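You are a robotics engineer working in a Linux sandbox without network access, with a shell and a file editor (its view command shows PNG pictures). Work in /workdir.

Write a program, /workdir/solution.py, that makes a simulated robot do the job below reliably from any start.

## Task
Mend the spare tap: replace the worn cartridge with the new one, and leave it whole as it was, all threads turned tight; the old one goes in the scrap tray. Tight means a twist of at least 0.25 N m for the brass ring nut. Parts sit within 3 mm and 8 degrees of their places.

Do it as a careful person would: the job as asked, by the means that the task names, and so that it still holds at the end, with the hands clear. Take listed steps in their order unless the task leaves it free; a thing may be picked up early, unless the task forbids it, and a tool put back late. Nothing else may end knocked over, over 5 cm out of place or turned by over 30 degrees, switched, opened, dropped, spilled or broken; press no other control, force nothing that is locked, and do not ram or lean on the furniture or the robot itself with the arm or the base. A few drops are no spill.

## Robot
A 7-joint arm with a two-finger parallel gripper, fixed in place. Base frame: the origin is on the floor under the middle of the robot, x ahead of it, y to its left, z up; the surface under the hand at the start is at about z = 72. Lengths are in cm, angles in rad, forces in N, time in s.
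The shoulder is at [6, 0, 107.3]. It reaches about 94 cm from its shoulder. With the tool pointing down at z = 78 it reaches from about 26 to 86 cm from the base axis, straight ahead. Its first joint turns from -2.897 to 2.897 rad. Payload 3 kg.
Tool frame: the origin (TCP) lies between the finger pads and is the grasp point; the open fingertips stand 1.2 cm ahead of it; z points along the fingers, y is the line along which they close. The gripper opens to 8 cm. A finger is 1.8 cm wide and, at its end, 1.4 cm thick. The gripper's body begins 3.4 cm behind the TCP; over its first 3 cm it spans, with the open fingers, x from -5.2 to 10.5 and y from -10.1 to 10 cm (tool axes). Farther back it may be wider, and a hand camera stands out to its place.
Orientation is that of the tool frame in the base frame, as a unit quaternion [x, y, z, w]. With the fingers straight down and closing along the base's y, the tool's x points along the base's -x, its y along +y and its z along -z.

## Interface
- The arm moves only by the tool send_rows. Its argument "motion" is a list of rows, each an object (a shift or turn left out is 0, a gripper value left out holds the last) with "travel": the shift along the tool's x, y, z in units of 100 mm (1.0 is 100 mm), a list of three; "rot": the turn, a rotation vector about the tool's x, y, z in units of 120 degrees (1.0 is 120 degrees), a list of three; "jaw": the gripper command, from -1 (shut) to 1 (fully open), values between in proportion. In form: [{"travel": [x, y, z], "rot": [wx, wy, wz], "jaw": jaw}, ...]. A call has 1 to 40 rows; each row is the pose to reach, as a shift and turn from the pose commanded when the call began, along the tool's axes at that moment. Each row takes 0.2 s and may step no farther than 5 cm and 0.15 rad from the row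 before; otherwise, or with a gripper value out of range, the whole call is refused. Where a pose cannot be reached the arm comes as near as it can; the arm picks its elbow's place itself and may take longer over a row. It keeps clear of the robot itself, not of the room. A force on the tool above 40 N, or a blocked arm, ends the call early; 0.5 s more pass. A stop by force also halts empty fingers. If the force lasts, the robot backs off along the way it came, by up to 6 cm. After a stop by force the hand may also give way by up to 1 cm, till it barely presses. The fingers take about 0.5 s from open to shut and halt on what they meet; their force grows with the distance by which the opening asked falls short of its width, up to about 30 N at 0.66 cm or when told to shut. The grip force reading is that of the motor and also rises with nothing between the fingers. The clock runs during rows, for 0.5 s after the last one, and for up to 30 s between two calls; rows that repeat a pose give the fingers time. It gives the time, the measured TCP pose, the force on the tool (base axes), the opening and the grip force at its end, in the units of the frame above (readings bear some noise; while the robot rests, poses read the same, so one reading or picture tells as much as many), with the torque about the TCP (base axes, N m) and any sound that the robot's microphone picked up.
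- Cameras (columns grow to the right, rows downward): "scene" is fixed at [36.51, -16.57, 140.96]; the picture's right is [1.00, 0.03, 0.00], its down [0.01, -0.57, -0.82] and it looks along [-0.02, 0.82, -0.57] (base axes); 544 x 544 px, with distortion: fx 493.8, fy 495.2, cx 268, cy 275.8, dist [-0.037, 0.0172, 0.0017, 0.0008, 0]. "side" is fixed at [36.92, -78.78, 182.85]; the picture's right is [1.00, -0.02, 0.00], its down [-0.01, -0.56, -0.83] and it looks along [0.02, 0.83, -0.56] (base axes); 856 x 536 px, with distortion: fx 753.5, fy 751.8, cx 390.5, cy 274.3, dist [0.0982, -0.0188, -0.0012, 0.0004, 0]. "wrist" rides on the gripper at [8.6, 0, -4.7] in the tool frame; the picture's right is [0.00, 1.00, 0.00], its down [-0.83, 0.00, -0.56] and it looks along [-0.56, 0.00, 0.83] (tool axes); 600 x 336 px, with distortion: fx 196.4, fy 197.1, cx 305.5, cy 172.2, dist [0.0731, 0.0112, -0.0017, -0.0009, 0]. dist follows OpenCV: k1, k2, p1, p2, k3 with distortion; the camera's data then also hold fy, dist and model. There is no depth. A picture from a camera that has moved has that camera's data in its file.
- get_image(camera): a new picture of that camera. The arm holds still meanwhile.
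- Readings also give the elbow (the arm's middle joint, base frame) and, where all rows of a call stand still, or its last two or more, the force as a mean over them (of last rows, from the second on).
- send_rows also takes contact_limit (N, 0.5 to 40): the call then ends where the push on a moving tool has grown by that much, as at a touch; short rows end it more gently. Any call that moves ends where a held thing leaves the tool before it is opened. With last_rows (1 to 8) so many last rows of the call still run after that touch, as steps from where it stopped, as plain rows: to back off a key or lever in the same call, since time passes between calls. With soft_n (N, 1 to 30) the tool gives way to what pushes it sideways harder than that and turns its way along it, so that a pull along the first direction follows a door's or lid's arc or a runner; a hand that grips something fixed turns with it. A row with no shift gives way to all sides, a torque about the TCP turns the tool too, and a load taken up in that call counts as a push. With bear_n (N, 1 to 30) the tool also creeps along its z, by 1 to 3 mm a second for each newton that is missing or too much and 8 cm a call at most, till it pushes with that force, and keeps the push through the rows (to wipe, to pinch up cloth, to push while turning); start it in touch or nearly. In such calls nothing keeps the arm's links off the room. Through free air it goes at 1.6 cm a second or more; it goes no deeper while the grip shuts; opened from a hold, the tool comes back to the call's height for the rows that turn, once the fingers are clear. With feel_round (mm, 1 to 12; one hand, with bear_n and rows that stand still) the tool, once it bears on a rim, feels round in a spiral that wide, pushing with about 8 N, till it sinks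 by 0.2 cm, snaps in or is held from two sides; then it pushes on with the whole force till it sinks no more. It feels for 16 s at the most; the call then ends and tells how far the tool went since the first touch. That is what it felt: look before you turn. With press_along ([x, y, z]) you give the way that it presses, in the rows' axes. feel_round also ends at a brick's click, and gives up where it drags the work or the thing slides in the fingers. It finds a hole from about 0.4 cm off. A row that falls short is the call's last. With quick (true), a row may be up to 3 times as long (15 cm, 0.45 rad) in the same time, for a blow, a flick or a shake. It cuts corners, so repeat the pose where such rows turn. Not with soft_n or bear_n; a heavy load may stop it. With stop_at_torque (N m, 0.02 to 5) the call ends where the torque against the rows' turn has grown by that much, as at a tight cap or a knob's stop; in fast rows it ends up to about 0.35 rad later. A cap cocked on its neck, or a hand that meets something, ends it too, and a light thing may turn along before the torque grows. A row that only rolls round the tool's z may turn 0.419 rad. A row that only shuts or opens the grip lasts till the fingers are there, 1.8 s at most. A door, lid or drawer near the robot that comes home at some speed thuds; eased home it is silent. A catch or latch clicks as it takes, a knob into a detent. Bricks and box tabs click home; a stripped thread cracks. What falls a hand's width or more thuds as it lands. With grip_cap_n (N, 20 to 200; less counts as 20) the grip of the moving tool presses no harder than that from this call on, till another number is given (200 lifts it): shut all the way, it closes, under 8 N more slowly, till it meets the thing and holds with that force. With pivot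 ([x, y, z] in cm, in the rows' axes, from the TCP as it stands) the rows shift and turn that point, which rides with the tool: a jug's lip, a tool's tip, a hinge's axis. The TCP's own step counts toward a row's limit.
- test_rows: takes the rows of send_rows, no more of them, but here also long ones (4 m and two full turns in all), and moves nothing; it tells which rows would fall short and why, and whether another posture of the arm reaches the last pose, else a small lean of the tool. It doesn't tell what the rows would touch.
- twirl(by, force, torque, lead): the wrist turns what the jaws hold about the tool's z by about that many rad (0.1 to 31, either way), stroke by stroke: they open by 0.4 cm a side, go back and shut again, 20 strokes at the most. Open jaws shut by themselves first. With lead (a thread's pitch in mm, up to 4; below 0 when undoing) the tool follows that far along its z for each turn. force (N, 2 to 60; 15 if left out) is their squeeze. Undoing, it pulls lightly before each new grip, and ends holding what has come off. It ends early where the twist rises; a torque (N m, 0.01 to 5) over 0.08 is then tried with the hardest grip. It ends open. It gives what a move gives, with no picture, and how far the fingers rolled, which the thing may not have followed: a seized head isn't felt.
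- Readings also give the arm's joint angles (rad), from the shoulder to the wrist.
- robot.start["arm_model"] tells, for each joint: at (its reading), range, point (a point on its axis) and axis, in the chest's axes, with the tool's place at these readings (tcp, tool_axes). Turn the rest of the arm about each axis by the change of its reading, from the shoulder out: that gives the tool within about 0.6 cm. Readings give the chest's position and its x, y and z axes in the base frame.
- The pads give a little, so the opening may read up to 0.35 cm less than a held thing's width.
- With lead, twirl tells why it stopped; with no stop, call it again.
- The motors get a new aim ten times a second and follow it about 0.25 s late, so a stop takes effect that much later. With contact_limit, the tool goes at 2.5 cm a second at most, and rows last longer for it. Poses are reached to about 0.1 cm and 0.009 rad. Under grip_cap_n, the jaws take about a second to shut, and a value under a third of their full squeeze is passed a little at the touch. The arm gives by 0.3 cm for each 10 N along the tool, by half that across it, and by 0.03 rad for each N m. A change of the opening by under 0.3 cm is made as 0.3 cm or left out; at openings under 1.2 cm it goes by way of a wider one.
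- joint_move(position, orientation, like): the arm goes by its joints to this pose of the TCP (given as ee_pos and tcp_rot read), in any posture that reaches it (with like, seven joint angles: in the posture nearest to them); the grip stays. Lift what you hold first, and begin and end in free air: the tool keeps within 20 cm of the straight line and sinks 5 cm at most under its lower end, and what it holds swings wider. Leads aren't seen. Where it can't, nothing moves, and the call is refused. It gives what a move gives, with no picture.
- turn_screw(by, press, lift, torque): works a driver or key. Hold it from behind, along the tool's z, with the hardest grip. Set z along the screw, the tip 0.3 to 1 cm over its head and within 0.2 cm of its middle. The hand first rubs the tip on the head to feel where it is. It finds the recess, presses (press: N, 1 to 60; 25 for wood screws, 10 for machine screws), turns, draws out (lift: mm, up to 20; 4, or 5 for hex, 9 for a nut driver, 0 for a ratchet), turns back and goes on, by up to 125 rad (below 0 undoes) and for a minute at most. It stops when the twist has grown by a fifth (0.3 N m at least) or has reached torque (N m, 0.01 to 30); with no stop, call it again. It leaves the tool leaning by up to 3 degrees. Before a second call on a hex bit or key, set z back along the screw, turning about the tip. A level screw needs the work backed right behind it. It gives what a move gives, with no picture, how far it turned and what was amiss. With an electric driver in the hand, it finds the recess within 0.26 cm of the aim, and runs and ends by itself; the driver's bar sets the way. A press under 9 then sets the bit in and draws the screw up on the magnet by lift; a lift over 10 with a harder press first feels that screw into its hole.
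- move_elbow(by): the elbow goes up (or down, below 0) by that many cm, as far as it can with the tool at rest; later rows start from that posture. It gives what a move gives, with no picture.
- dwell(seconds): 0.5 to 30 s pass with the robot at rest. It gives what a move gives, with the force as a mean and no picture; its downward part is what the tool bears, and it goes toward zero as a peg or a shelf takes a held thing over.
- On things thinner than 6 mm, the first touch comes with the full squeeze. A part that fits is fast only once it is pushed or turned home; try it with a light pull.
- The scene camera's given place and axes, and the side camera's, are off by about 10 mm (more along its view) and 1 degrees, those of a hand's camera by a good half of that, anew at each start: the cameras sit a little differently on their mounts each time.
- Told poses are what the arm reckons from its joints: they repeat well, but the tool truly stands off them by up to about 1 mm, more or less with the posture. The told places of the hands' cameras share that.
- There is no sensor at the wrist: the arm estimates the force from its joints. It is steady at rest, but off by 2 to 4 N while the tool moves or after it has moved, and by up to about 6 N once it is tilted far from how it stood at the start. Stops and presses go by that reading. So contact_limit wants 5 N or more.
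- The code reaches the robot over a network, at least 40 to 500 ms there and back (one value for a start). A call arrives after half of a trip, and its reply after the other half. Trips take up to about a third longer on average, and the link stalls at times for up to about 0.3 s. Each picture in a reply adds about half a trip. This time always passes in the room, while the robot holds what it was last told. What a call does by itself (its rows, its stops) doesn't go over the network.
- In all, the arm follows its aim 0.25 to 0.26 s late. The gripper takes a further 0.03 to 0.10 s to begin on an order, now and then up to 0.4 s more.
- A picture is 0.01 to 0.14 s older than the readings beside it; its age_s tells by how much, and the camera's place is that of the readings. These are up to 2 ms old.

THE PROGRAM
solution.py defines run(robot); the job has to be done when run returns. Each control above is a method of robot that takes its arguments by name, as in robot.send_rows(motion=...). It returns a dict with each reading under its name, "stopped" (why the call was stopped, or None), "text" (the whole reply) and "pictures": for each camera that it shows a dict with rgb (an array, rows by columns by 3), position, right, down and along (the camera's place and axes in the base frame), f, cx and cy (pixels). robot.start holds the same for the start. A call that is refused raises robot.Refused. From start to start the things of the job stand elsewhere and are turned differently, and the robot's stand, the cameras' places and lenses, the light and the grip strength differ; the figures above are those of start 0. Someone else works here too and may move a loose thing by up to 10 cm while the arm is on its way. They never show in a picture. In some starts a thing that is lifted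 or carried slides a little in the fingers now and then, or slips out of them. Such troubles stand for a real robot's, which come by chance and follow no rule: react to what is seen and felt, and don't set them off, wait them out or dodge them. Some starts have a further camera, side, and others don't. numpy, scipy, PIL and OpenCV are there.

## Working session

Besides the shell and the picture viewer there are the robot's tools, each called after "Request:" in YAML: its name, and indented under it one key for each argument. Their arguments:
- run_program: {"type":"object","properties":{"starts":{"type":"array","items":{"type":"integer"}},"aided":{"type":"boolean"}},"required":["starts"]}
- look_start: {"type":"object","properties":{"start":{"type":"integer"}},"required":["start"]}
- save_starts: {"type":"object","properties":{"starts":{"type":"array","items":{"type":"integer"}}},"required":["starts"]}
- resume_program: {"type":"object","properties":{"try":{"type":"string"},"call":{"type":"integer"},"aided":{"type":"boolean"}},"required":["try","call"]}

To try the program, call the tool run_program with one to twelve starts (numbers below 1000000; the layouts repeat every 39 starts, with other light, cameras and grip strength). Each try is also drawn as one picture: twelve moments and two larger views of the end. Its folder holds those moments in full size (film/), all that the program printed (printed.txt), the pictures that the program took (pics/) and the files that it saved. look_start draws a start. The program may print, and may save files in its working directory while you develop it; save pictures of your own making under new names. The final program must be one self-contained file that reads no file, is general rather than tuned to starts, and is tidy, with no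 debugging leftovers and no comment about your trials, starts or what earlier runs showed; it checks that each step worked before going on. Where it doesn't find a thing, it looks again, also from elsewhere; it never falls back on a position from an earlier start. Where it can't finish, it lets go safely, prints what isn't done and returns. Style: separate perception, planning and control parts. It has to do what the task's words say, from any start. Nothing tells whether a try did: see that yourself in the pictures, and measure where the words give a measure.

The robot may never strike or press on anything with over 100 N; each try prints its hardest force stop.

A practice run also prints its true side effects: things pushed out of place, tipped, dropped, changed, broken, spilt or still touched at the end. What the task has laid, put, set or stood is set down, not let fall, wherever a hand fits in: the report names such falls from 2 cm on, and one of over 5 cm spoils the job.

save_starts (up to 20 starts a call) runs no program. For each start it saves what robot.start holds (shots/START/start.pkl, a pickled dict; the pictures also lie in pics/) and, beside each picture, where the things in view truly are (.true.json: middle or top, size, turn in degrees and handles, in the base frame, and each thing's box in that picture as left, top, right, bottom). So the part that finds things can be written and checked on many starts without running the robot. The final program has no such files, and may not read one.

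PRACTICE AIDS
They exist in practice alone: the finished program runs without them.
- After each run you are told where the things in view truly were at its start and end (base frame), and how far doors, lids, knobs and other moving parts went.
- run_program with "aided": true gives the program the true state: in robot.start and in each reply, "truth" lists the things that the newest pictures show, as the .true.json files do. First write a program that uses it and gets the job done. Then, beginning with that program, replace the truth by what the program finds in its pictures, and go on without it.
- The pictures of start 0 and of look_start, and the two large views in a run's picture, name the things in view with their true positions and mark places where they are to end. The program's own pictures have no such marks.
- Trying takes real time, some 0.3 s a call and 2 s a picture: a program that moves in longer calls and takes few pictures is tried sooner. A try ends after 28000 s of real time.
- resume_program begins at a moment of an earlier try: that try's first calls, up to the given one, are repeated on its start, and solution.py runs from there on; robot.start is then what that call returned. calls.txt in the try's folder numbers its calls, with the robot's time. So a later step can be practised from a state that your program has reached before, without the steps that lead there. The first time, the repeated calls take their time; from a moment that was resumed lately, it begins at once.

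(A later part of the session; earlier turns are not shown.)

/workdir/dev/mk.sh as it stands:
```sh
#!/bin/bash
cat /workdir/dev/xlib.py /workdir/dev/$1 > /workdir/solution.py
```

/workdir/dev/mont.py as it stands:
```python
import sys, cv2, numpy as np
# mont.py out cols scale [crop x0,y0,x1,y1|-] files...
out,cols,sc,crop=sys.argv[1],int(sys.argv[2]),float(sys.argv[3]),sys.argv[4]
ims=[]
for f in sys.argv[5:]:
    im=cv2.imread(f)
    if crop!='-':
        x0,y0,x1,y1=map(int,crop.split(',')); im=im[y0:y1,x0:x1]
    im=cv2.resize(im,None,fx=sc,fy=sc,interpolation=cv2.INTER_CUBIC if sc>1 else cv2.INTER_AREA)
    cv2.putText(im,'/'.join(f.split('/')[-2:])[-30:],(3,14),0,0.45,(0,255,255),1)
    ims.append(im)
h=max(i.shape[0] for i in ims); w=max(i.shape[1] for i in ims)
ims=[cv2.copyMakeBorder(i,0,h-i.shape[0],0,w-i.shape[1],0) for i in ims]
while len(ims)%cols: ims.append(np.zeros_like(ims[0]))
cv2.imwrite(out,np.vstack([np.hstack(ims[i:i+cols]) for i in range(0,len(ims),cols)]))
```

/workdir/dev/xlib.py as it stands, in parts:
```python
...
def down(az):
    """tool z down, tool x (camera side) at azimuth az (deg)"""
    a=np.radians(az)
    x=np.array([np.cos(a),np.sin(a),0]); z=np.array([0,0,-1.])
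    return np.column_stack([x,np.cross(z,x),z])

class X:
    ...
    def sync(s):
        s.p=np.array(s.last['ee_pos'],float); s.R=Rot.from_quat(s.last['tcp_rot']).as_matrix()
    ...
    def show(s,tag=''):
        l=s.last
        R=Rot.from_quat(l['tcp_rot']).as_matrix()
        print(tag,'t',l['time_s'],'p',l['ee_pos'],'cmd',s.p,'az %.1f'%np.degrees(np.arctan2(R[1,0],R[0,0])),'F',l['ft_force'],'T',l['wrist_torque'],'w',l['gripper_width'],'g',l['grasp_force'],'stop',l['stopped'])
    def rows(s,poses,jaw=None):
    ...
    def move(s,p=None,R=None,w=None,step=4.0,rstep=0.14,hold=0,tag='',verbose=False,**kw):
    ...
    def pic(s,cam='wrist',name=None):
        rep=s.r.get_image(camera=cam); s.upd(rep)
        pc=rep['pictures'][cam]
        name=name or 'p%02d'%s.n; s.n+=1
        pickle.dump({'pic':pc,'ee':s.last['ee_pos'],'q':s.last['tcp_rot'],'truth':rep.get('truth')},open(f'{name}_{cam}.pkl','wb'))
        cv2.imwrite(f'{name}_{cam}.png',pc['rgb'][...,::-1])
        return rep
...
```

View /workdir/v/m.png

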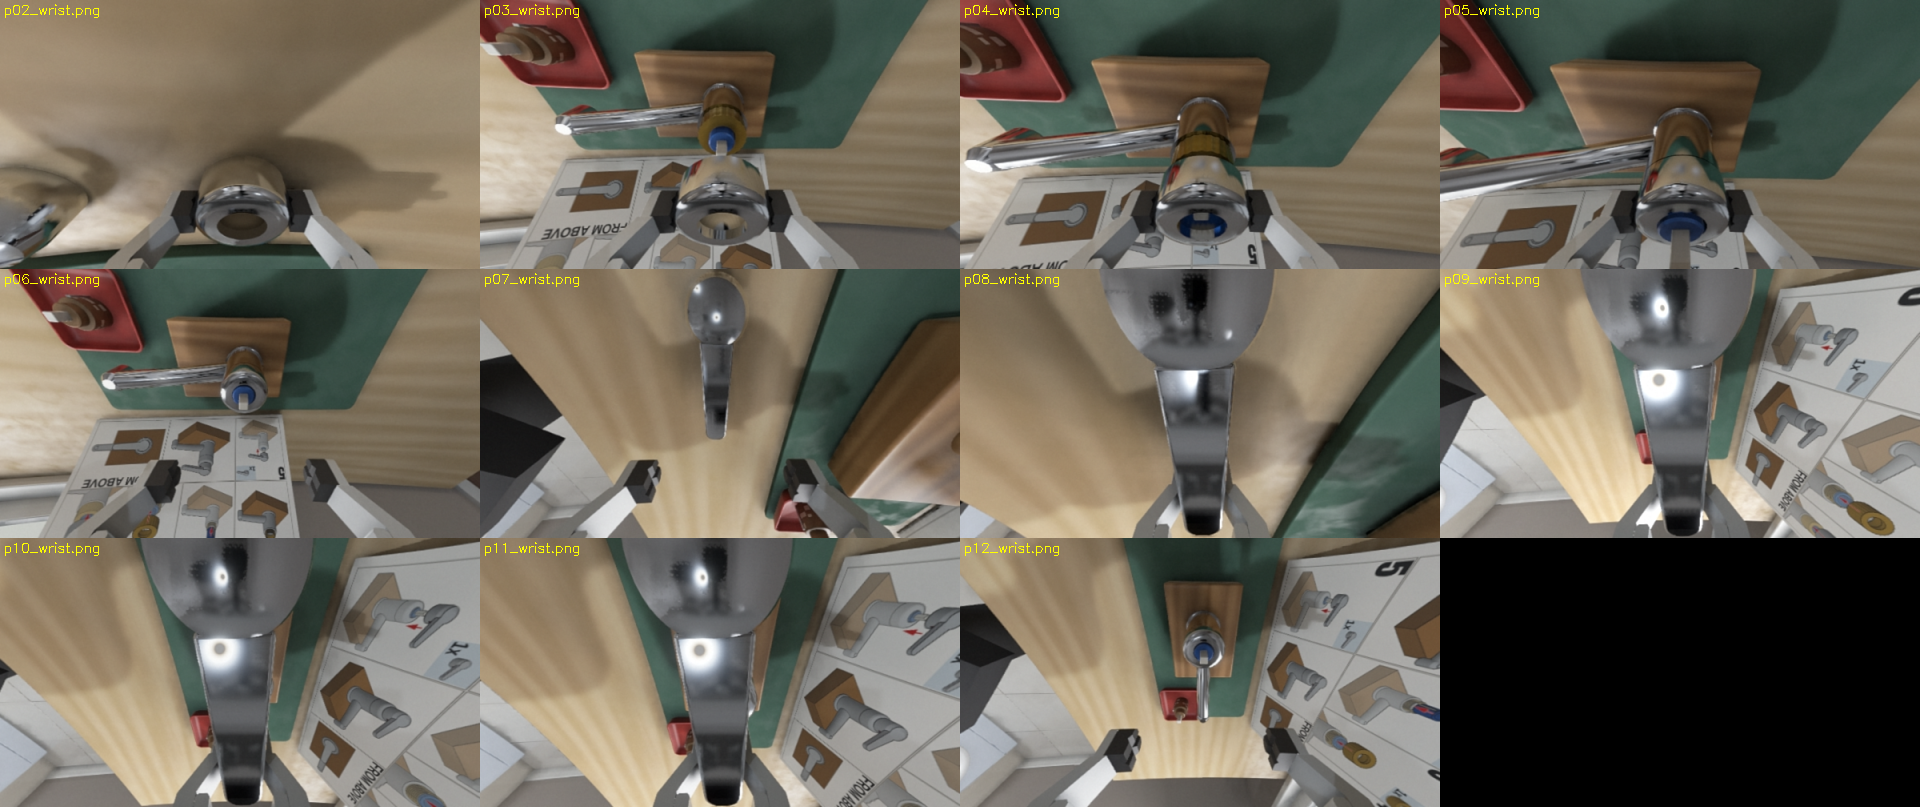

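```bash
cd /workdir/dev; python3 - <<'E'
s=open('xlib.py').read()
s=s.replace("""'stop',l['stopped'])""","""'stop',(l['stopped'] or '')[:60],[t for t in l['text'].split('\\n')[7:] if not t.startswith(('joint','elbow','chest','stopped','mean'))])""")
open('xlib.py','w').write(s)
E
cat > e7.py <<'E'
U=np.array([1,-1,0])/2**.5; V=np.array([1,1,0])/2**.5; Z=np.array([0,0,1.])
def run(robot):
    x=X(robot)
    c=np.array([40.7,60.5,0])
    P=lambda u,v,z: c+u*U+v*V+z*Z
    show=x.show
    def trial(u,v,a):
        x.show=lambda t='':None
        x.move(P(u,v,93),down(225+a)); 
        x.move(P(u,v,91.4),down(225+a),step=0.4); x.sync()
        r=x.move(P(u,v,89.4),down(225+a),step=0.25,contact_limit=6)
        m=np.array(x.last['ee_pos'])-c
        x.move(hold=2); F=np.array(x.last['ft_force'])
        t=x.truth['new cartridge']
        print('aim',(u,v,a),'at u %.2f v %.2f z %.2f'%(m@U,m@V,m[2]),'stop',bool(r['stopped']),'Fuvz %.1f %.1f %.1f'%(F@U,F@V,F[2]),t['centre'],t['yaw'],t['tilt'])
        x.move(x.p+1.5*Z)
    for v in [-0.2,-0.1,-0.3,-0.4,0,-0.5]: trial(0,v,0)
    for u in [0.1,-0.1,0.2,-0.2,0.3,-0.3]: trial(u,-0.2,0)
    for a in [3,-3,6,-6,9,-9,13,-13]: trial(0,-0.2,a)
    trial(0,-0.2,0)
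    x.pic()
E
./mk.sh e7.py; sed -n 118,135p ../runs/007_start0/calls.txt
```

```text
118 243.4 s send_rows
119 245.0 s send_rows
120 246.3 s send_rows
121 247.3 s send_rows
122 248.4 s send_rows
123 248.5 s get_image
124 250.7 s send_rows
125 251.0 s get_image
126 252.5 s send_rows
127 254.6 s send_rows
128 255.6 s send_rows
129 256.7 s send_rows
130 256.8 s get_image
131 258.0 s send_rows
132 259.0 s send_rows
133 260.1 s send_rows
134 260.2 s get_image
135 261.8 s send_rows
```

Request:
resume_program:
  try: "runs/007_start0"
  call: 130
  aided: true

```text
start 0: the program ran to its end; ended at 395 s after 106 calls; force stops 0; side effects: tap cartridge is still touched; picture: runs/009_start0/film.png
truly, at the start (base frame, cm): new cartridge middle [27.2, 68.1, 76.5], turned -5.0 degrees; chrome dome middle [40.7, 60.5, 85.5], turned -45.0 degrees; chrome lever middle [43.5, 57.6, 89.0], turned -45.0 degrees; scrap tray top [51.6, 41.0, 73.4], turned -45.0 degrees
truly, at the end (base frame, cm): new cartridge middle [40.5, 60.3, 90.4], turned -45.0 degrees; brass ring nut middle [11.0, 62.1, 73.0], turned -45.0 degrees; chrome dome middle [18.0, 54.9, 73.3], turned -45.0 degrees; chrome lever middle [29.4, 43.4, 74.2], turned -45.0 degrees; worn cartridge middle [51.5, 41.2, 76.9], turned -44.0 degrees; scrap tray top [51.6, 41.0, 73.4], turned -45.0 degrees; spare tap middle [44.3, 56.7, 79.3], turned -45.0 degrees; green work board middle [42.1, 59.0, 72.5], turned -45.0 degrees; tap leaflet middle [65.8, 69.1, 85.3], turned -43.0 degrees; scrap tray middle [51.6, 41.0, 74.1], turned -45.0 degrees
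aim (0, -0.2, 0) at u -0.05 v -0.22 z 89.40 stop False Fuvz -1.1 -0.1 2.8 [40.6, 60.4, 87.8] -45.0 2
aim (0, -0.1, 0) at u -0.04 v -0.11 z 90.53 stop True Fuvz -1.1 0.5 1.4 [40.6, 60.5, 88.9] -45.0 2
aim (0, -0.3, 0) at u -0.04 v -0.31 z 89.47 stop False Fuvz -2.3 1.9 3.5 [40.5, 60.4, 87.8] -45.0 2
aim (0, -0.4, 0) at u -0.01 v -0.36 z 90.61 stop True Fuvz 0.4 1.1 2.9 [40.5, 60.3, 88.9] -45.0 1
aim (0, 0, 0) at u 0.03 v -0.00 z 90.63 stop True Fuvz 0.0 0.7 2.2 [40.7, 60.5, 89.0] -45.0 1
aim (0, -0.5, 0) at u -0.04 v -0.37 z 90.58 stop True Fuvz -0.3 3.3 3.1 [40.4, 60.3, 89.0] -45.0 2
aim (0.1, -0.2, 0) at u 0.04 v -0.27 z 90.56 stop True Fuvz -1.1 3.3 3.8 [40.6, 60.3, 88.9] -46.0 2
aim (-0.1, -0.2, 0) at u -0.07 v -0.08 z 90.48 stop True Fuvz 0.4 2.8 3.5 [40.5, 60.4, 88.9] -45.0 6
aim (0.2, -0.2, 0) at u 0.18 v -0.31 z 90.67 stop True Fuvz -0.1 2.1 2.7 [40.6, 60.1, 89.0] -45.0 6
aim (-0.2, -0.2, 0) at u -0.09 v 0.02 z 90.41 stop True Fuvz 1.6 4.1 2.3 [40.6, 60.5, 88.8] -45.0 6
aim (0.3, -0.2, 0) at u 0.21 v -0.25 z 90.64 stop True Fuvz -4.2 2.9 2.3 [40.6, 60.2, 89.0] -45.0 6
aim (-0.3, -0.2, 0) at u -0.13 v -0.11 z 90.53 stop True Fuvz 2.8 2.0 2.5 [40.5, 60.5, 89.0] -45.0 6
aim (0, -0.2, 3) at u -0.01 v -0.20 z 90.54 stop True Fuvz 1.6 2.7 1.5 [40.5, 60.4, 88.9] -42.0 8
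aim (0, -0.2, -3) at u 0.01 v -0.25 z 90.56 stop True Fuvz -0.8 2.8 1.8 [40.5, 60.3, 88.9] -47.0 8
aim (0, -0.2, 6) at u -0.02 v -0.16 z 90.54 stop True Fuvz 2.0 3.5 3.0 [40.5, 60.3, 88.9] -39.0 8
aim (0, -0.2, -6) at u -0.00 v -0.21 z 90.57 stop True Fuvz -0.6 1.5 2.5 [40.5, 60.3, 88.9] -51.0 8
aim (0, -0.2, 9) at u 0.03 v -0.17 z 90.54 stop True Fuvz 0.8 3.0 1.6 [40.5, 60.3, 88.9] -36.0 10
aim (0, -0.2, -9) at u -0.03 v -0.11 z 90.51 stop True Fuvz -0.6 2.5 1.3 [40.4, 60.3, 89.0] -54.0 10
aim (0, -0.2, 13) at u -0.01 v -0.18 z 90.55 stop True Fuvz 0.1 1.7 3.5 [40.4, 60.3, 89.0] -31.0 10
aim (0, -0.2, -13) at u -0.03 v -0.23 z 90.56 stop True Fuvz 0.7 0.7 2.9 [40.4, 60.3, 89.0] -58.0 10
aim (0, -0.2, 0) at u 0.04 v -0.09 z 90.51 stop True Fuvz -0.9 0.5 2.0 [40.5, 60.3, 89.0] -45.0 10
```

```bash
cat /workdir/runs/009_start0/printed.txt
```

```text
aim (0, -0.2, 0) at u -0.05 v -0.22 z 89.40 stop False Fuvz -1.1 -0.1 2.8 [40.6, 60.4, 87.8] -45.0 2
aim (0, -0.1, 0) at u -0.04 v -0.11 z 90.53 stop True Fuvz -1.1 0.5 1.4 [40.6, 60.5, 88.9] -45.0 2
aim (0, -0.3, 0) at u -0.04 v -0.31 z 89.47 stop False Fuvz -2.3 1.9 3.5 [40.5, 60.4, 87.8] -45.0 2
aim (0, -0.4, 0) at u -0.01 v -0.36 z 90.61 stop True Fuvz 0.4 1.1 2.9 [40.5, 60.3, 88.9] -45.0 1
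aim (0, 0, 0) at u 0.03 v -0.00 z 90.63 stop True Fuvz 0.0 0.7 2.2 [40.7, 60.5, 89.0] -45.0 1
aim (0, -0.5, 0) at u -0.04 v -0.37 z 90.58 stop True Fuvz -0.3 3.3 3.1 [40.4, 60.3, 89.0] -45.0 2
aim (0.1, -0.2, 0) at u 0.04 v -0.27 z 90.56 stop True Fuvz -1.1 3.3 3.8 [40.6, 60.3, 88.9] -46.0 2
aim (-0.1, -0.2, 0) at u -0.07 v -0.08 z 90.48 stop True Fuvz 0.4 2.8 3.5 [40.5, 60.4, 88.9] -45.0 6
aim (0.2, -0.2, 0) at u 0.18 v -0.31 z 90.67 stop True Fuvz -0.1 2.1 2.7 [40.6, 60.1, 89.0] -45.0 6
aim (-0.2, -0.2, 0) at u -0.09 v 0.02 z 90.41 stop True Fuvz 1.6 4.1 2.3 [40.6, 60.5, 88.8] -45.0 6
aim (0.3, -0.2, 0) at u 0.21 v -0.25 z 90.64 stop True Fuvz -4.2 2.9 2.3 [40.6, 60.2, 89.0] -45.0 6
aim (-0.3, -0.2, 0) at u -0.13 v -0.11 z 90.53 stop True Fuvz 2.8 2.0 2.5 [40.5, 60.5, 89.0] -45.0 6
aim (0, -0.2, 3) at u -0.01 v -0.20 z 90.54 stop True Fuvz 1.6 2.7 1.5 [40.5, 60.4, 88.9] -42.0 8
aim (0, -0.2, -3) at u 0.01 v -0.25 z 90.56 stop True Fuvz -0.8 2.8 1.8 [40.5, 60.3, 88.9] -47.0 8
aim (0, -0.2, 6) at u -0.02 v -0.16 z 90.54 stop True Fuvz 2.0 3.5 3.0 [40.5, 60.3, 88.9] -39.0 8
aim (0, -0.2, -6) at u -0.00 v -0.21 z 90.57 stop True Fuvz -0.6 1.5 2.5 [40.5, 60.3, 88.9] -51.0 8
aim (0, -0.2, 9) at u 0.03 v -0.17 z 90.54 stop True Fuvz 0.8 3.0 1.6 [40.5, 60.3, 88.9] -36.0 10
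aim (0, -0.2, -9) at u -0.03 v -0.11 z 90.51 stop True Fuvz -0.6 2.5 1.3 [40.4, 60.3, 89.0] -54.0 10
aim (0, -0.2, 13) at u -0.01 v -0.18 z 90.55 stop True Fuvz 0.1 1.7 3.5 [40.4, 60.3, 89.0] -31.0 10
aim (0, -0.2, -13) at u -0.03 v -0.23 z 90.56 stop True Fuvz 0.7 0.7 2.9 [40.4, 60.3, 89.0] -58.0 10
aim (0, -0.2, 0) at u 0.04 v -0.09 z 90.51 stop True Fuvz -0.9 0.5 2.0 [40.5, 60.3, 89.0] -45.0 10
```

```bash
cd /workdir/dev; cat > e8.py <<'E'
U=np.array([1,-1,0])/2**.5; V=np.array([1,1,0])/2**.5; Z=np.array([0,0,1.])
def run(robot):
    x=X(robot)
    c=np.array([40.63,60.43,0])
    P=lambda u,v,z: c+u*U+v*V+z*Z
    n=np.array([27.2,68.1,0])
    x.move(n+97*Z,down(269),w=4); x.move(n+84*Z); x.sync(); x.move(n+79.1*Z,down(269),step=1,hold=1); x.pic()
    x.move(w=0,hold=4); x.pic()
    x.move(n+95*Z); x.move(P(0,0,95),down(225),hold=1); x.pic(); print(x.truth['new cartridge'])
    x.show=lambda t='':None
    def trial(u,v,a,mode):
        x.move(P(u,v,94),down(225+a)); 
        x.move(P(u,v,92.4),down(225+a),step=0.4); x.sync()
        if mode=='plain':
            r=x.move(P(u,v,90.6),down(225+a),step=0.2,contact_limit=8)
        elif mode=='soft':
            x.move(P(u,v,91.9),down(225+a),step=0.2)
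            r=x.move(P(u,v,91.2),down(225+a),step=0.07,hold=4,soft_n=2)
        elif mode=='rigid':
            x.move(P(u,v,91.9),down(225+a),step=0.2)
            r=x.move(P(u,v,91.3),down(225+a),step=0.1,hold=2)
        m=np.array(x.last['ee_pos'])-c
        F=np.array(x.last['ft_force'])
        t=x.truth['new cartridge']
        print(mode,'aim',(u,v,a),'at u %.2f v %.2f z %.2f'%(m@U,m@V,m[2]),'stop',bool(r['stopped']),'Fuvz %.1f %.1f %.1f'%(F@U,F@V,F[2]),t['centre'],t['yaw'],t['tilt'])
        x.move(x.p+1.5*Z)
    for v in [-0.1,0,-0.2,0.1,-0.3]: trial(0,v,0,'rigid')
    for u in [0.1,-0.1,0.2,-0.2]: trial(u,-0.1,0,'rigid')
    for a in [3,-3,6,-6,10,-10]: trial(0,-0.1,a,'rigid')
    for v in [0.1,-0.3]: trial(0,v,0,'soft')
    for u in [0.2,-0.2]: trial(u,-0.1,0,'soft')
    for v in [0.1,-0.3]: trial(0,v,0,'plain')
    x.pic()
E
./mk.sh e8.py
```

```text
(no output)
```

Request:
resume_program:
  try: "runs/007_start0"
  call: 117
  aided: true

```text
start 0: the program ran to its end; ended at 403 s after 113 calls; force stops 0; side effects: tap cartridge is still touched; picture: runs/010_start0/film.png
truly, at the start (base frame, cm): new cartridge middle [27.2, 68.1, 76.5], turned -5.0 degrees; chrome dome middle [40.7, 60.5, 85.5], turned -45.0 degrees; chrome lever middle [43.5, 57.6, 89.0], turned -45.0 degrees; scrap tray top [51.6, 41.0, 73.4], turned -45.0 degrees
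truly, at the end (base frame, cm): new cartridge middle [40.1, 60.0, 90.5], turned -50.0 degrees; brass ring nut middle [11.0, 62.1, 73.0], turned -45.0 degrees; chrome dome middle [18.0, 54.9, 73.3], turned -45.0 degrees; chrome lever middle [29.4, 43.4, 74.2], turned -45.0 degrees; worn cartridge middle [51.5, 41.2, 76.9], turned -44.0 degrees; scrap tray top [51.6, 41.0, 73.4], turned -45.0 degrees; spare tap middle [44.3, 56.7, 79.3], turned -45.0 degrees; green work board middle [42.1, 59.0, 72.5], turned -45.0 degrees; tap leaflet middle [65.8, 69.1, 85.3], turned -43.0 degrees; scrap tray middle [51.6, 41.0, 74.1], turned -45.0 degrees
g 30.1 stop  []
 t 252.9 p [40.62, 60.43, 95.01] cmd [40.63 60.43 95.  ] az -134.7 F [0.8, 2.3, 0.6] T [-0.35, 0.01, -0.12] w 2.28 g 29.8 stop  []
{'name': 'new cartridge', 'centre': [40.7, 60.5, 92.4], 'size': [3.5, 3.7, 6.9], 'yaw': -49.0, 'tilt': 1, 'foot_top_z': [88.9, 95.9]}
rigid aim (0, -0.1, 0) at u 0.02 v -0.11 z 91.43 stop False Fuvz -0.1 1.9 2.1 [40.6, 60.4, 88.8] -49.0 1
rigid aim (0, 0, 0) at u -0.01 v -0.01 z 91.27 stop False Fuvz -0.0 2.0 2.1 [40.6, 60.5, 88.7] -49.0 2
rigid aim (0, -0.2, 0) at u -0.00 v -0.20 z 91.54 stop False Fuvz -1.0 2.3 5.9 [40.5, 60.3, 89.0] -49.0 3
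rigid aim (0, 0.1, 0) at u 0.01 v 0.10 z 91.27 stop False Fuvz -0.4 2.2 2.6 [40.7, 60.5, 88.7] -50.0 3
rigid aim (0, -0.3, 0) at u -0.01 v -0.26 z 91.57 stop False Fuvz 0.0 1.6 5.6 [40.4, 60.2, 89.0] -50.0 4
rigid aim (0.1, -0.1, 0) at u 0.03 v -0.03 z 91.48 stop False Fuvz 0.1 3.3 4.3 [40.6, 60.4, 88.9] -49.0 5
rigid aim (-0.1, -0.1, 0) at u -0.10 v -0.04 z 91.51 stop False Fuvz 0.1 2.3 5.1 [40.5, 60.4, 88.9] -50.0 5
rigid aim (0.2, -0.1, 0) at u 0.16 v -0.03 z 91.58 stop False Fuvz 0.7 1.1 6.1 [40.7, 60.2, 89.0] -50.0 6
rigid aim (-0.2, -0.1, 0) at u -0.18 v -0.06 z 91.56 stop False Fuvz 0.4 2.1 6.4 [40.4, 60.4, 89.0] -50.0 6
rigid aim (0, -0.1, 3) at u -0.01 v -0.02 z 91.49 stop False Fuvz 0.1 1.5 5.9 [40.5, 60.3, 88.9] -46.0 7
rigid aim (0, -0.1, -3) at u 0.03 v -0.06 z 91.51 stop False Fuvz -0.3 2.4 4.7 [40.5, 60.3, 88.9] -53.0 7
rigid aim (0, -0.1, 6) at u 0.02 v -0.04 z 91.50 stop False Fuvz -1.1 2.7 5.7 [40.5, 60.3, 88.9] -44.0 8
rigid aim (0, -0.1, -6) at u -0.01 v -0.00 z 91.50 stop False Fuvz -0.9 1.2 4.5 [40.5, 60.4, 88.9] -56.0 8
rigid aim (0, -0.1, 10) at u -0.00 v -0.04 z 91.55 stop False Fuvz -0.3 1.3 5.6 [40.5, 60.3, 89.0] -40.0 9
rigid aim (0, -0.1, -10) at u -0.02 v -0.04 z 91.49 stop False Fuvz 0.1 1.6 5.4 [40.5, 60.3, 88.9] -60.0 10
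soft aim (0, 0.1, 0) at u -0.00 v 0.16 z 91.45 stop False Fuvz -0.8 1.1 2.5 [40.6, 60.4, 88.9] -50.0 11
soft aim (0, -0.3, 0) at u -0.06 v -0.11 z 91.55 stop False Fuvz 0.0 1.3 0.7 [40.4, 60.2, 89.0] -49.0 12
soft aim (0.2, -0.1, 0) at u 0.16 v -0.13 z 91.56 stop False Fuvz -1.3 1.7 4.0 [40.5, 60.1, 89.0] -50.0 10
soft aim (-0.2, -0.1, 0) at u -0.01 v -0.07 z 91.49 stop False Fuvz 1.6 1.3 3.7 [40.4, 60.3, 89.0] -50.0 12
plain aim (0, 0.1, 0) at u 0.02 v 0.16 z 91.42 stop True Fuvz -0.6 2.3 2.7 [40.5, 60.4, 88.9] -50.0 14
plain aim (0, -0.3, 0) at u 0.04 v -0.28 z 91.53 stop True Fuvz 0.8 1.0 1.9 [40.2, 60.1, 89.0] -50.0 16
```

```bash
cd /workdir/dev; cat > ba.py <<'E'
import numpy as np, cv2, pickle, glob, sys
from scipy.spatial.transform import Rotation as Rot
from scipy.optimize import least_squares
np.set_printoptions(precision=3, suppress=True, linewidth=160)
files=sorted(glob.glob('/workdir/runs/003_start0/p*_wrist.pkl'))
pics=[pickle.load(open(f,'rb'))['pic'] for f in files]
sift=cv2.SIFT_create(contrastThreshold=0.02)
F=[]
for p in pics:
    g=cv2.cvtColor(p['rgb'],cv2.COLOR_RGB2GRAY); g=cv2.resize(g,None,fx=2,fy=2,interpolation=cv2.INTER_CUBIC)
    k,d=sift.detectAndCompute(g,None)
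    px=(np.array([a.pt for a in k])-0.25+0.5)/2-0.5
    K=np.array([[p['f'],0,p['cx']],[0,p['fy'],p['cy']],[0,0,1]])
    n=cv2.undistortPointsIter(px[:,None],K,np.array(p['dist']),None,None,(3,50,1e-9))[:,0]
    F.append((px,np.c_[n,np.ones(len(n))],d))
def pose(p,d):
    R=np.column_stack([p['right'],p['down'],p['along']]); u,s,vt=np.linalg.svd(R); R=u@vt
    return p['position']+R@d[:3], R@Rot.from_rotvec(d[3:6]).as_matrix()
M=[]
bf=cv2.BFMatcher()
for i in range(len(pics)):
    for j in range(i):
        ms=[m for m,n in bf.knnMatch(F[i][2],F[j][2],k=2) if m.distance<0.7*n.distance]
        ms=[m for m in ms if np.linalg.norm(F[i][0][m.queryIdx]-F[j][0][m.trainIdx])>3]
        if ms: M.append((i,j,np.array([m.queryIdx for m in ms]),np.array([m.trainIdx for m in ms])))
def res(d):
    out=[]
    for i,j,a,b in M:
        pi,Ri=pose(pics[i],d); pj,Rj=pose(pics[j],d)
        ra=F[i][1][a]@Ri.T; rb=F[j][1][b]@Rj.T; t=pj-pi
        e=np.einsum('ij,ij->i',np.cross(ra,rb),np.broadcast_to(t,ra.shape))
        ga=(np.cross(rb,t)@Ri)[:,:2]; gb=(np.cross(t,ra)@Rj)[:,:2]
        out.append(196*e/np.sqrt((ga**2).sum(1)+(gb**2).sum(1)))
    return np.concatenate(out+[d[:3]/1.0])
d=np.zeros(6)
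for sc in [3,1,0.5]:
    d=least_squares(res,d,loss='cauchy',f_scale=sc).x; r=res(d)
    print(d[:3],np.degrees(d[3:]),len(r),np.median(abs(r)),(abs(r)<1).mean())
E
python3 ba.py; python3 mont.py ../v/m.png 2 3 150,30,450,200 ../runs/003_start0/p01_wrist.png ../runs/003_start0/p06_wrist.png ../runs/003_start0/p07_wrist.png ../runs/003_start0/p05_wrist.png
```

```text
[-0.024 -0.113 -0.559] [-0.338  0.588 -0.024] 2076 0.7665993293346005 0.5250481695568401
[ 0.039  0.022 -0.484] [-0.178  0.459  0.064] 2076 0.6994508479001853 0.5298651252408478
[ 0.057  0.043 -0.478] [-0.164  0.436  0.048] 2076 0.7060083838777693 0.5284200385356455
```

View /workdir/v/m.png

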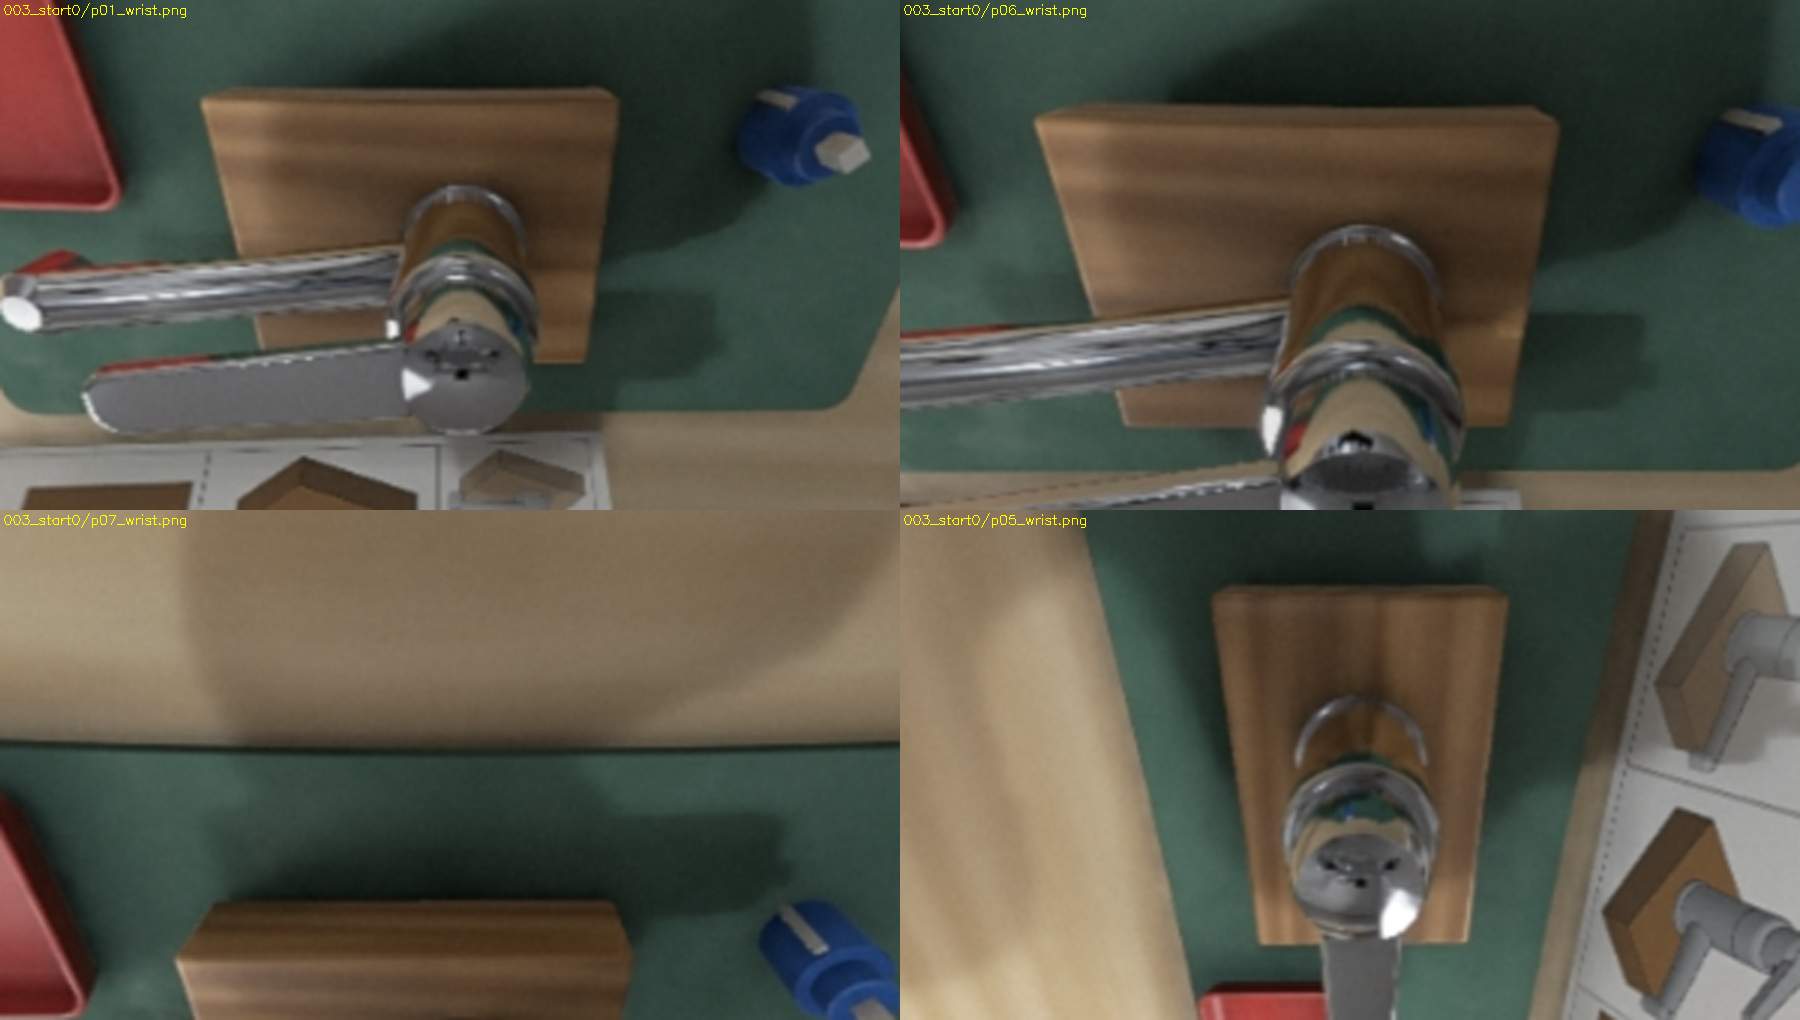

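```bash
cd /workdir/dev; cat > fit0.py <<'E'
import numpy as np, cv2, pickle, glob, sys
from scipy.spatial.transform import Rotation as Rot
from scipy.optimize import least_squares
from scipy.ndimage import map_coordinates, gaussian_filter1d
np.set_printoptions(precision=3, suppress=True, linewidth=160)
Z=np.array([0,0,1.])
def rz(a): return Rot.from_rotvec([0,0,a]).as_matrix()
class View:
    def __init__(s,p):
        s.img=p['rgb'].astype(np.float32); s.p0=np.array(p['position'])
        R=np.column_stack([p['right'],p['down'],p['along']]); u,_,vt=np.linalg.svd(R); s.R0=u@vt
        s.f=np.array([p['f'],p['fy']]); s.c=np.array([p['cx'],p['cy']]); s.k=np.array(p['dist']); s.set(np.zeros(6))
    def set(s,d):
        s.p=s.p0+s.R0@d[:3]; s.R=s.R0@Rot.from_rotvec(d[3:6]).as_matrix()
    def proj(s,P):
        q=(P-s.p)@s.R; z=np.maximum(q[...,2],1e-2); x=q[...,0]/z; y=q[...,1]/z; r=x*x+y*y
        k1,k2,p1,p2,k3=s.k; g=1+r*(k1+r*(k2+r*k3))
        return np.stack([x*g+2*p1*x*y+p2*(r+2*x*x), y*g+p1*(r+2*y*y)+2*p2*x*y],-1)*s.f+s.c
    def ray(s,px):
        K=np.array([[s.f[0],0,s.c[0]],[0,s.f[1],s.c[1]],[0,0,1]])
        n=cv2.undistortPointsIter(np.array(px,float).reshape(-1,1,2),K,s.k,None,None,(3,50,1e-9))[:,0]
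        return np.c_[n,np.ones(len(n))]@s.R.T
    def sample(s,px):
        return cv2.remap(s.img,px[...,0].astype(np.float32),px[...,1].astype(np.float32),cv2.INTER_CUBIC,borderMode=cv2.BORDER_REPLICATE)
def box(u0,u1,v0,v1,z0,z1,C,corner,rt,rb,n=30):
    t=(np.arange(n)+.5)/n
    us=u0+corner+(u1-u0-2*corner)*t; vs=v0+corner+(v1-v0-2*corner)*t; o=np.ones(n)
    P=np.vstack([np.c_[us,o*v0],np.c_[o*u1,vs],np.c_[us,o*v1],np.c_[o*u0,vs]])
    M=np.repeat([[0,-1,0],[1,0,0],[0,1,0],[-1,0,0]],n,0).astype(float)
    P=np.c_[P,np.zeros(4*n)]
    front=((C-P)*M).sum(1)>0
    r=np.where(front,rb,rt)[:,None]
    P=P-r*M; P[:,2]=np.where(front,z0+rb,z1-rt)
    T=np.cross(Z,M); N=np.cross(T,P-C); N/=np.linalg.norm(N,axis=1)[:,None]; N*=np.sign((N*M).sum(1))[:,None]
    return P+r*N,T,N
def green(c): return (c[...,1]-c[...,0])/(c[...,1]+c[...,0]+10)
def search(v,P,T,N,reach,sign):
    q=v.proj(P); t=v.proj(P+0.01*T)-q; t/=np.linalg.norm(t,axis=1)[:,None]+1e-12; n=np.c_[t[:,1],-t[:,0]]
    n*=np.sign(((v.proj(P+0.01*N)-q)*n).sum(1))[:,None]
    s=np.arange(-reach-3,reach+3.01,0.5)
    pr=sum(v.sample(q[:,None]+s[None,:,None]*n[:,None]+k*t[:,None]) for k in(-1,0,1))/3
    g=sign*gaussian_filter1d(pr[...,0],1.5,axis=1,order=1)*2
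    gi,go=green(pr[:,:-12]),green(pr[:,12:])
    good=(gi>0.04)&(go<-0.02) if sign>0 else (go>0.04)&(gi<-0.08)
    sc=np.where(good,g[:,6:-6],0); i=sc.argmax(1)+6; a=np.arange(len(q))
    l,m,r=g[a,i-1],g[a,i],g[a,i+1]
    ok=(sc.max(1)>5)&(m>=l)&(m>=r)&(q>reach+4).all(1)&(q<np.array(v.img.shape[1::-1])-reach-5).all(1)&(((P-v.p)@v.R[:,2])>1)
    off=s[i]+0.5*(l-r)/(2*(l-2*m+r)-1e-9)
    return ok,q+off[:,None]*n,n
def models(x,v):
    out=[]
    for pose,args,sign in [(x[6:10],lambda C:box(-26,26,-12,12,-1,0,C,2.5,x[17],x[18],40),1),(np.r_[x[10:12],x[8],x[12]],lambda C:box(-x[13],x[13],-x[14],x[14],0,x[15],C,0.5,x[16],x[19],30),-1)]:
        R=rz(pose[3]); P,T,N=args((v.p-pose[:3])@R); out.append((P@R.T+pose[:3],T@R.T,N@R.T,sign))
    return out
def calib(V,x,free,verbose=True):
    for reach in [8,5,3,2]:
        M=[]
        for v in V:
            v.set(x[:6]); M.append([search(v,P,T,N,reach,sg) for P,T,N,sg in models(x,v)])
        def res(y):
            xx=x.copy(); xx[free]=y; o=[]
            for v,m in zip(V,M):
                v.set(xx[:6])
                for (P,T,N,sg),(ok,q,n) in zip(models(xx,v),m): o.append(((v.proj(P[ok])-q[ok])*n[ok]).sum(1))
            res.parts=o
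            return np.concatenate(o)
        x[free]=least_squares(res,x[free],loss='cauchy',f_scale=reach/6).x; r=res(x[free])
    if verbose:
        print(len(r),np.median(abs(r)),'he',x[:3],np.degrees(x[3:6]),'mat',x[6:9],np.degrees(x[9]),'block',x[10:12],np.degrees(x[12]),x[13:])
        print(np.array([np.sqrt(np.mean(np.minimum(p**2,1))) if len(p) else 0 for p in res.parts]))
    return x
if __name__=='__main__':
    files=sorted(glob.glob('/workdir/runs/003_start0/p*_wrist.pkl'))
    V=[View(pickle.load(open(f,'rb'))['pic']) for f in files]
    a=-np.pi/4
    x=np.array([0.05,0,-0.45,-0.003,0.008,0, 42.1,59.0,73,a, 42.1,59.0,a, 8.5,6,3.5,0.1,0.1,0.1,0.1])
    x=calib(V,x,[0,1,2,3,4,5,6,7,9,10,11,12,13,14,15])
    x=calib(V,x,[0,1,2,3,4,5,6,7,9,10,11,12,13,14,15,16,17,18,19])
    np.save('x0.npy',x)
E
python3 fit0.py
```

```text
1748 0.16059036442238567 he [ 0.146 -0.041 -0.446] [-0.312  0.28   0.045] mat [42.149 59.077 73.   ] -44.93344641406093 block [42.189 59.063] -45.02285965799351 [8.478 5.971 4.435 0.1   0.1   0.1   0.1  ]
[0.169 0.411 0.203 0.162 0.159 0.395 0.171 0.196 0.208 0.398 0.249 0.213 0.368 0.205 0.218 0.627 0.232 0.781 0.271 0.999 0.324 1.   ]
1749 0.11926383327417586 he [ 0.129 -0.056 -0.376] [-0.242  0.319  0.042] mat [42.117 59.087 73.   ] -44.93692983547456 block [42.176 59.061] -44.928189324319526 [8.519 6.021 4.672 0.651 0.289 0.124 0.56 ]
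[0.163 0.275 0.086 0.166 0.151 0.324 0.185 0.171 0.174 0.237 0.117 0.175 0.251 0.207 0.222 0.256 0.174 0.435 0.263 0.161 0.302 0.125]
```

```bash
cd /workdir/dev; cat > ov0.py <<'E'
from fit0 import *
x=np.load('x0.npy')
files=sorted(glob.glob('/workdir/runs/003_start0/p*_wrist.pkl'))
ims=[]
for k,(x0,y0,x1,y1) in [(8,(160,150,400,300)),(9,(0,100,240,250)),(7,(180,130,420,280)),(10,(0,0,240,150))]:
    v=View(pickle.load(open(files[k],'rb'))['pic']); v.set(x[:6]); S=4
    im=cv2.resize(v.img[y0:y1,x0:x1,::-1],None,fx=S,fy=S,interpolation=cv2.INTER_CUBIC); im=np.clip(im*1.6,0,255).astype(np.uint8)
    for P,T,N,sg in models(x,v):
        ok,q,n=search(v,P,T,N,3,sg)
        for a,b,o in zip(v.proj(P),q,ok):
            f=lambda p:tuple(np.round(((p-[x0,y0])+.5)*S-.5).astype(int).tolist())
            if abs(a).max()<2000: cv2.circle(im,f(a),1,(255,255,0),-1)
            if o: cv2.circle(im,f(b),1,(0,0,255),-1)
    ims.append(im)
cv2.imwrite('../v/m.png',np.vstack([np.hstack(ims[:2]),np.hstack(ims[2:])]))
E
python3 ov0.py
```

```text
(no output)
```

View /workdir/v/m.png

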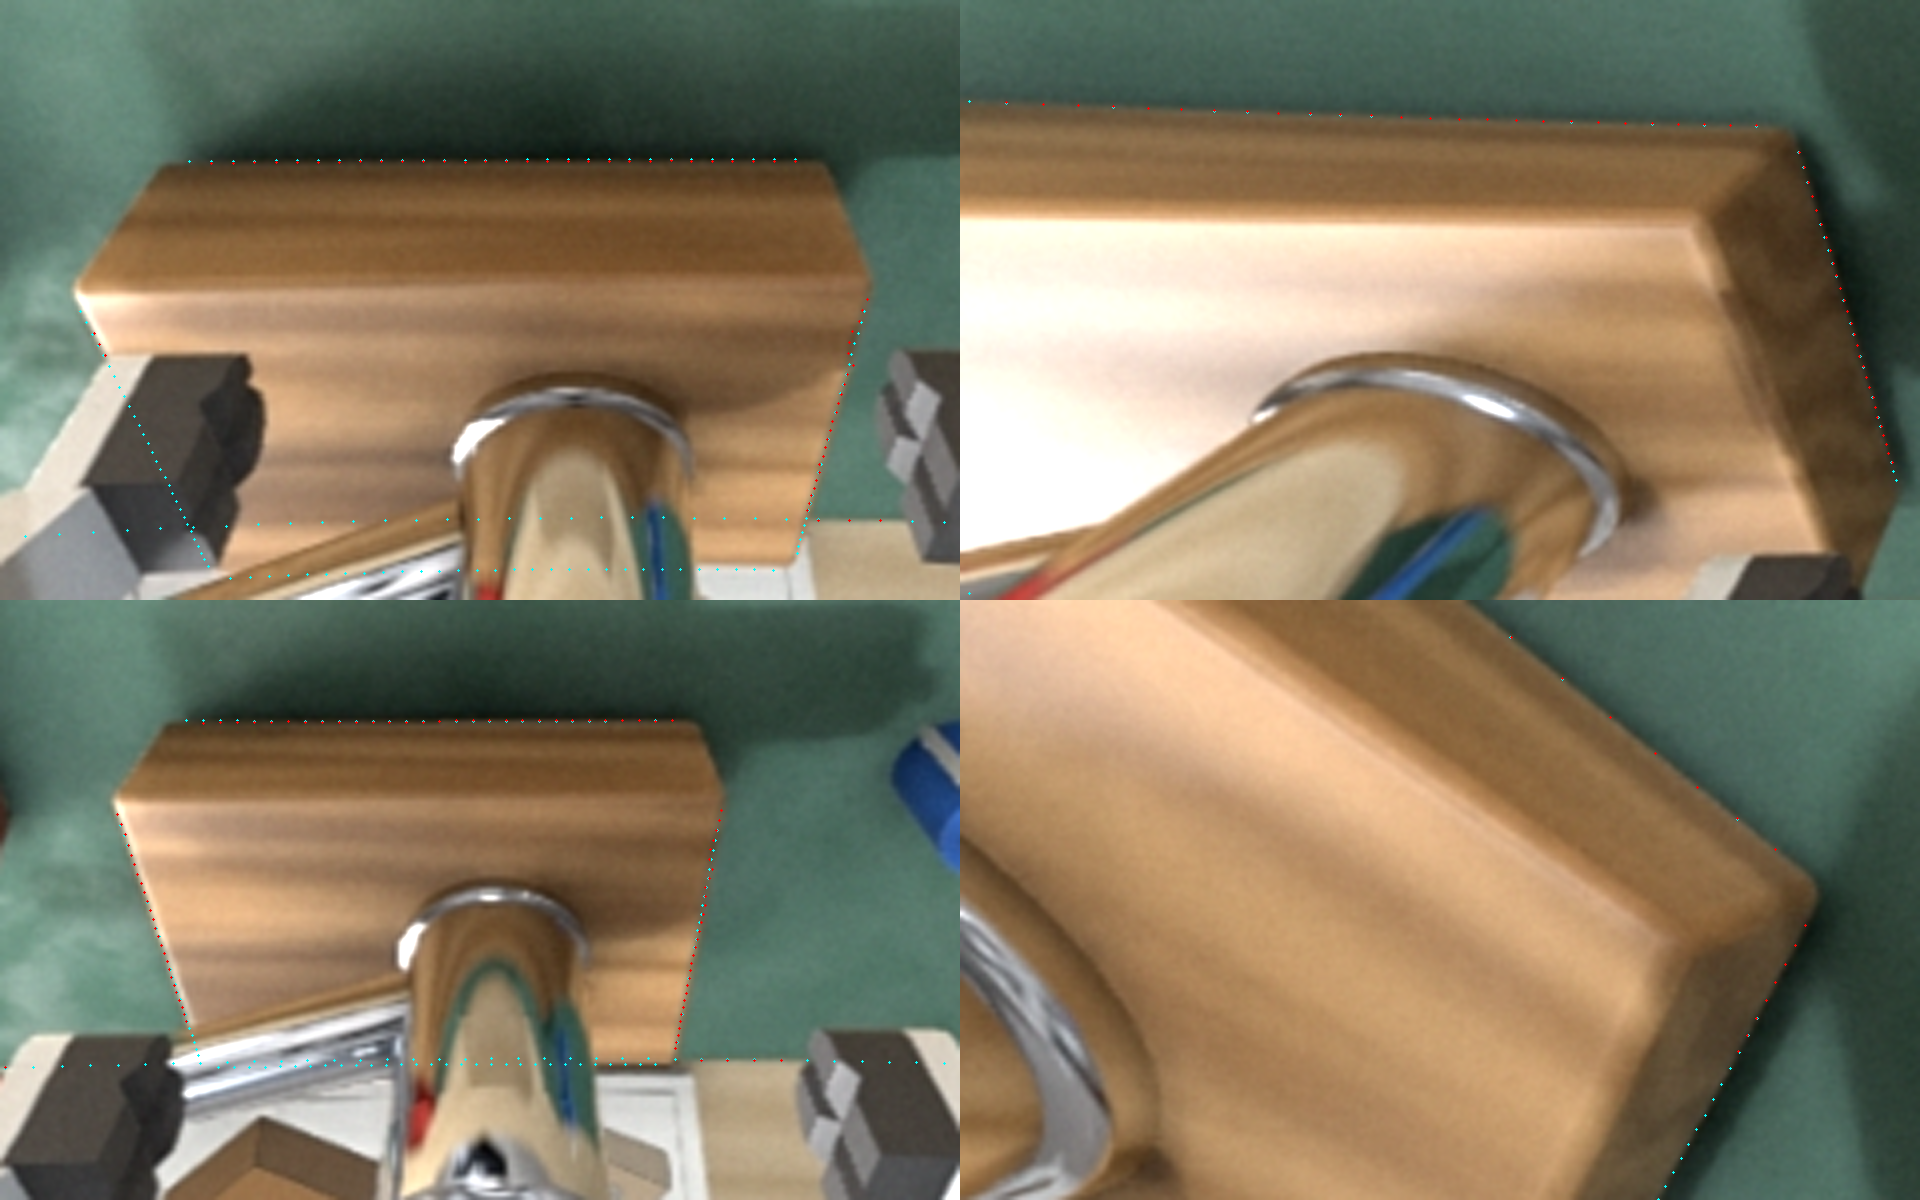

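```bash
cd /workdir/dev; cat > ov1.py <<'E'
from fit0 import *
x=np.load('x0.npy')
def ld(f):
    v=View(pickle.load(open('/workdir/runs/'+f+'_wrist.pkl','rb'))['pic']); v.set(x[:6]); return v
def draw(v,c,circles,half=55,S=6,zc=2,lines=[],gain=1.5):
    q=v.proj(c+zc*Z); x0,y0=(q-half).astype(int)
    M=np.array([[S,0,-x0*S+(S-1)/2],[0,S,-y0*S+(S-1)/2]])
    im=cv2.warpAffine(v.img[...,::-1],M,(2*half*S,2*half*S),flags=cv2.INTER_CUBIC); im=np.clip(im*gain,0,255).astype(np.uint8)
    a=np.linspace(0,2*np.pi,40,endpoint=False)
    pts=[c+np.c_[r*np.cos(a),r*np.sin(a),0*a+z] for r,z in circles]+[c+np.linspace(A,B,8) for A,B in lines]
    for P in pts:
        for p in v.proj(P)@M[:,:2].T+M[:,2]: cv2.circle(im,tuple(np.round(p).astype(int).tolist()),1,(0,255,255),-1)
    return im
if __name__=='__main__':
    c=np.array([27.27,68.13,73]); R=rz(np.radians(-5)); sq=[R@np.array([a,b,6.9]) for a,b in[(.45,.45),(.45,-.45),(-.45,-.45),(-.45,.45)]]
    L=[(sq[i],sq[i-1]) for i in range(4)]
    ci=[(1.75,0),(1.75,3.6),(1.2,3.6),(1.2,5.0)]
    ims=[draw(ld(f),c,ci,half=h,S=S,zc=4,lines=L) for f,h,S in [('007_start0/p00',80,4),('003_start0/p08',53,6),('003_start0/p10',53,6),('004_start0/p15',80,4),('003_start0/p09',40,8),('003_start0/p06',40,8)]]
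    ims=[cv2.resize(i,(640,640)) for i in ims]
    cv2.imwrite('../v/m.png',np.vstack([np.hstack(ims[:3]),np.hstack(ims[3:])]))
E
python3 ov1.py
```

```text
(no output)
```

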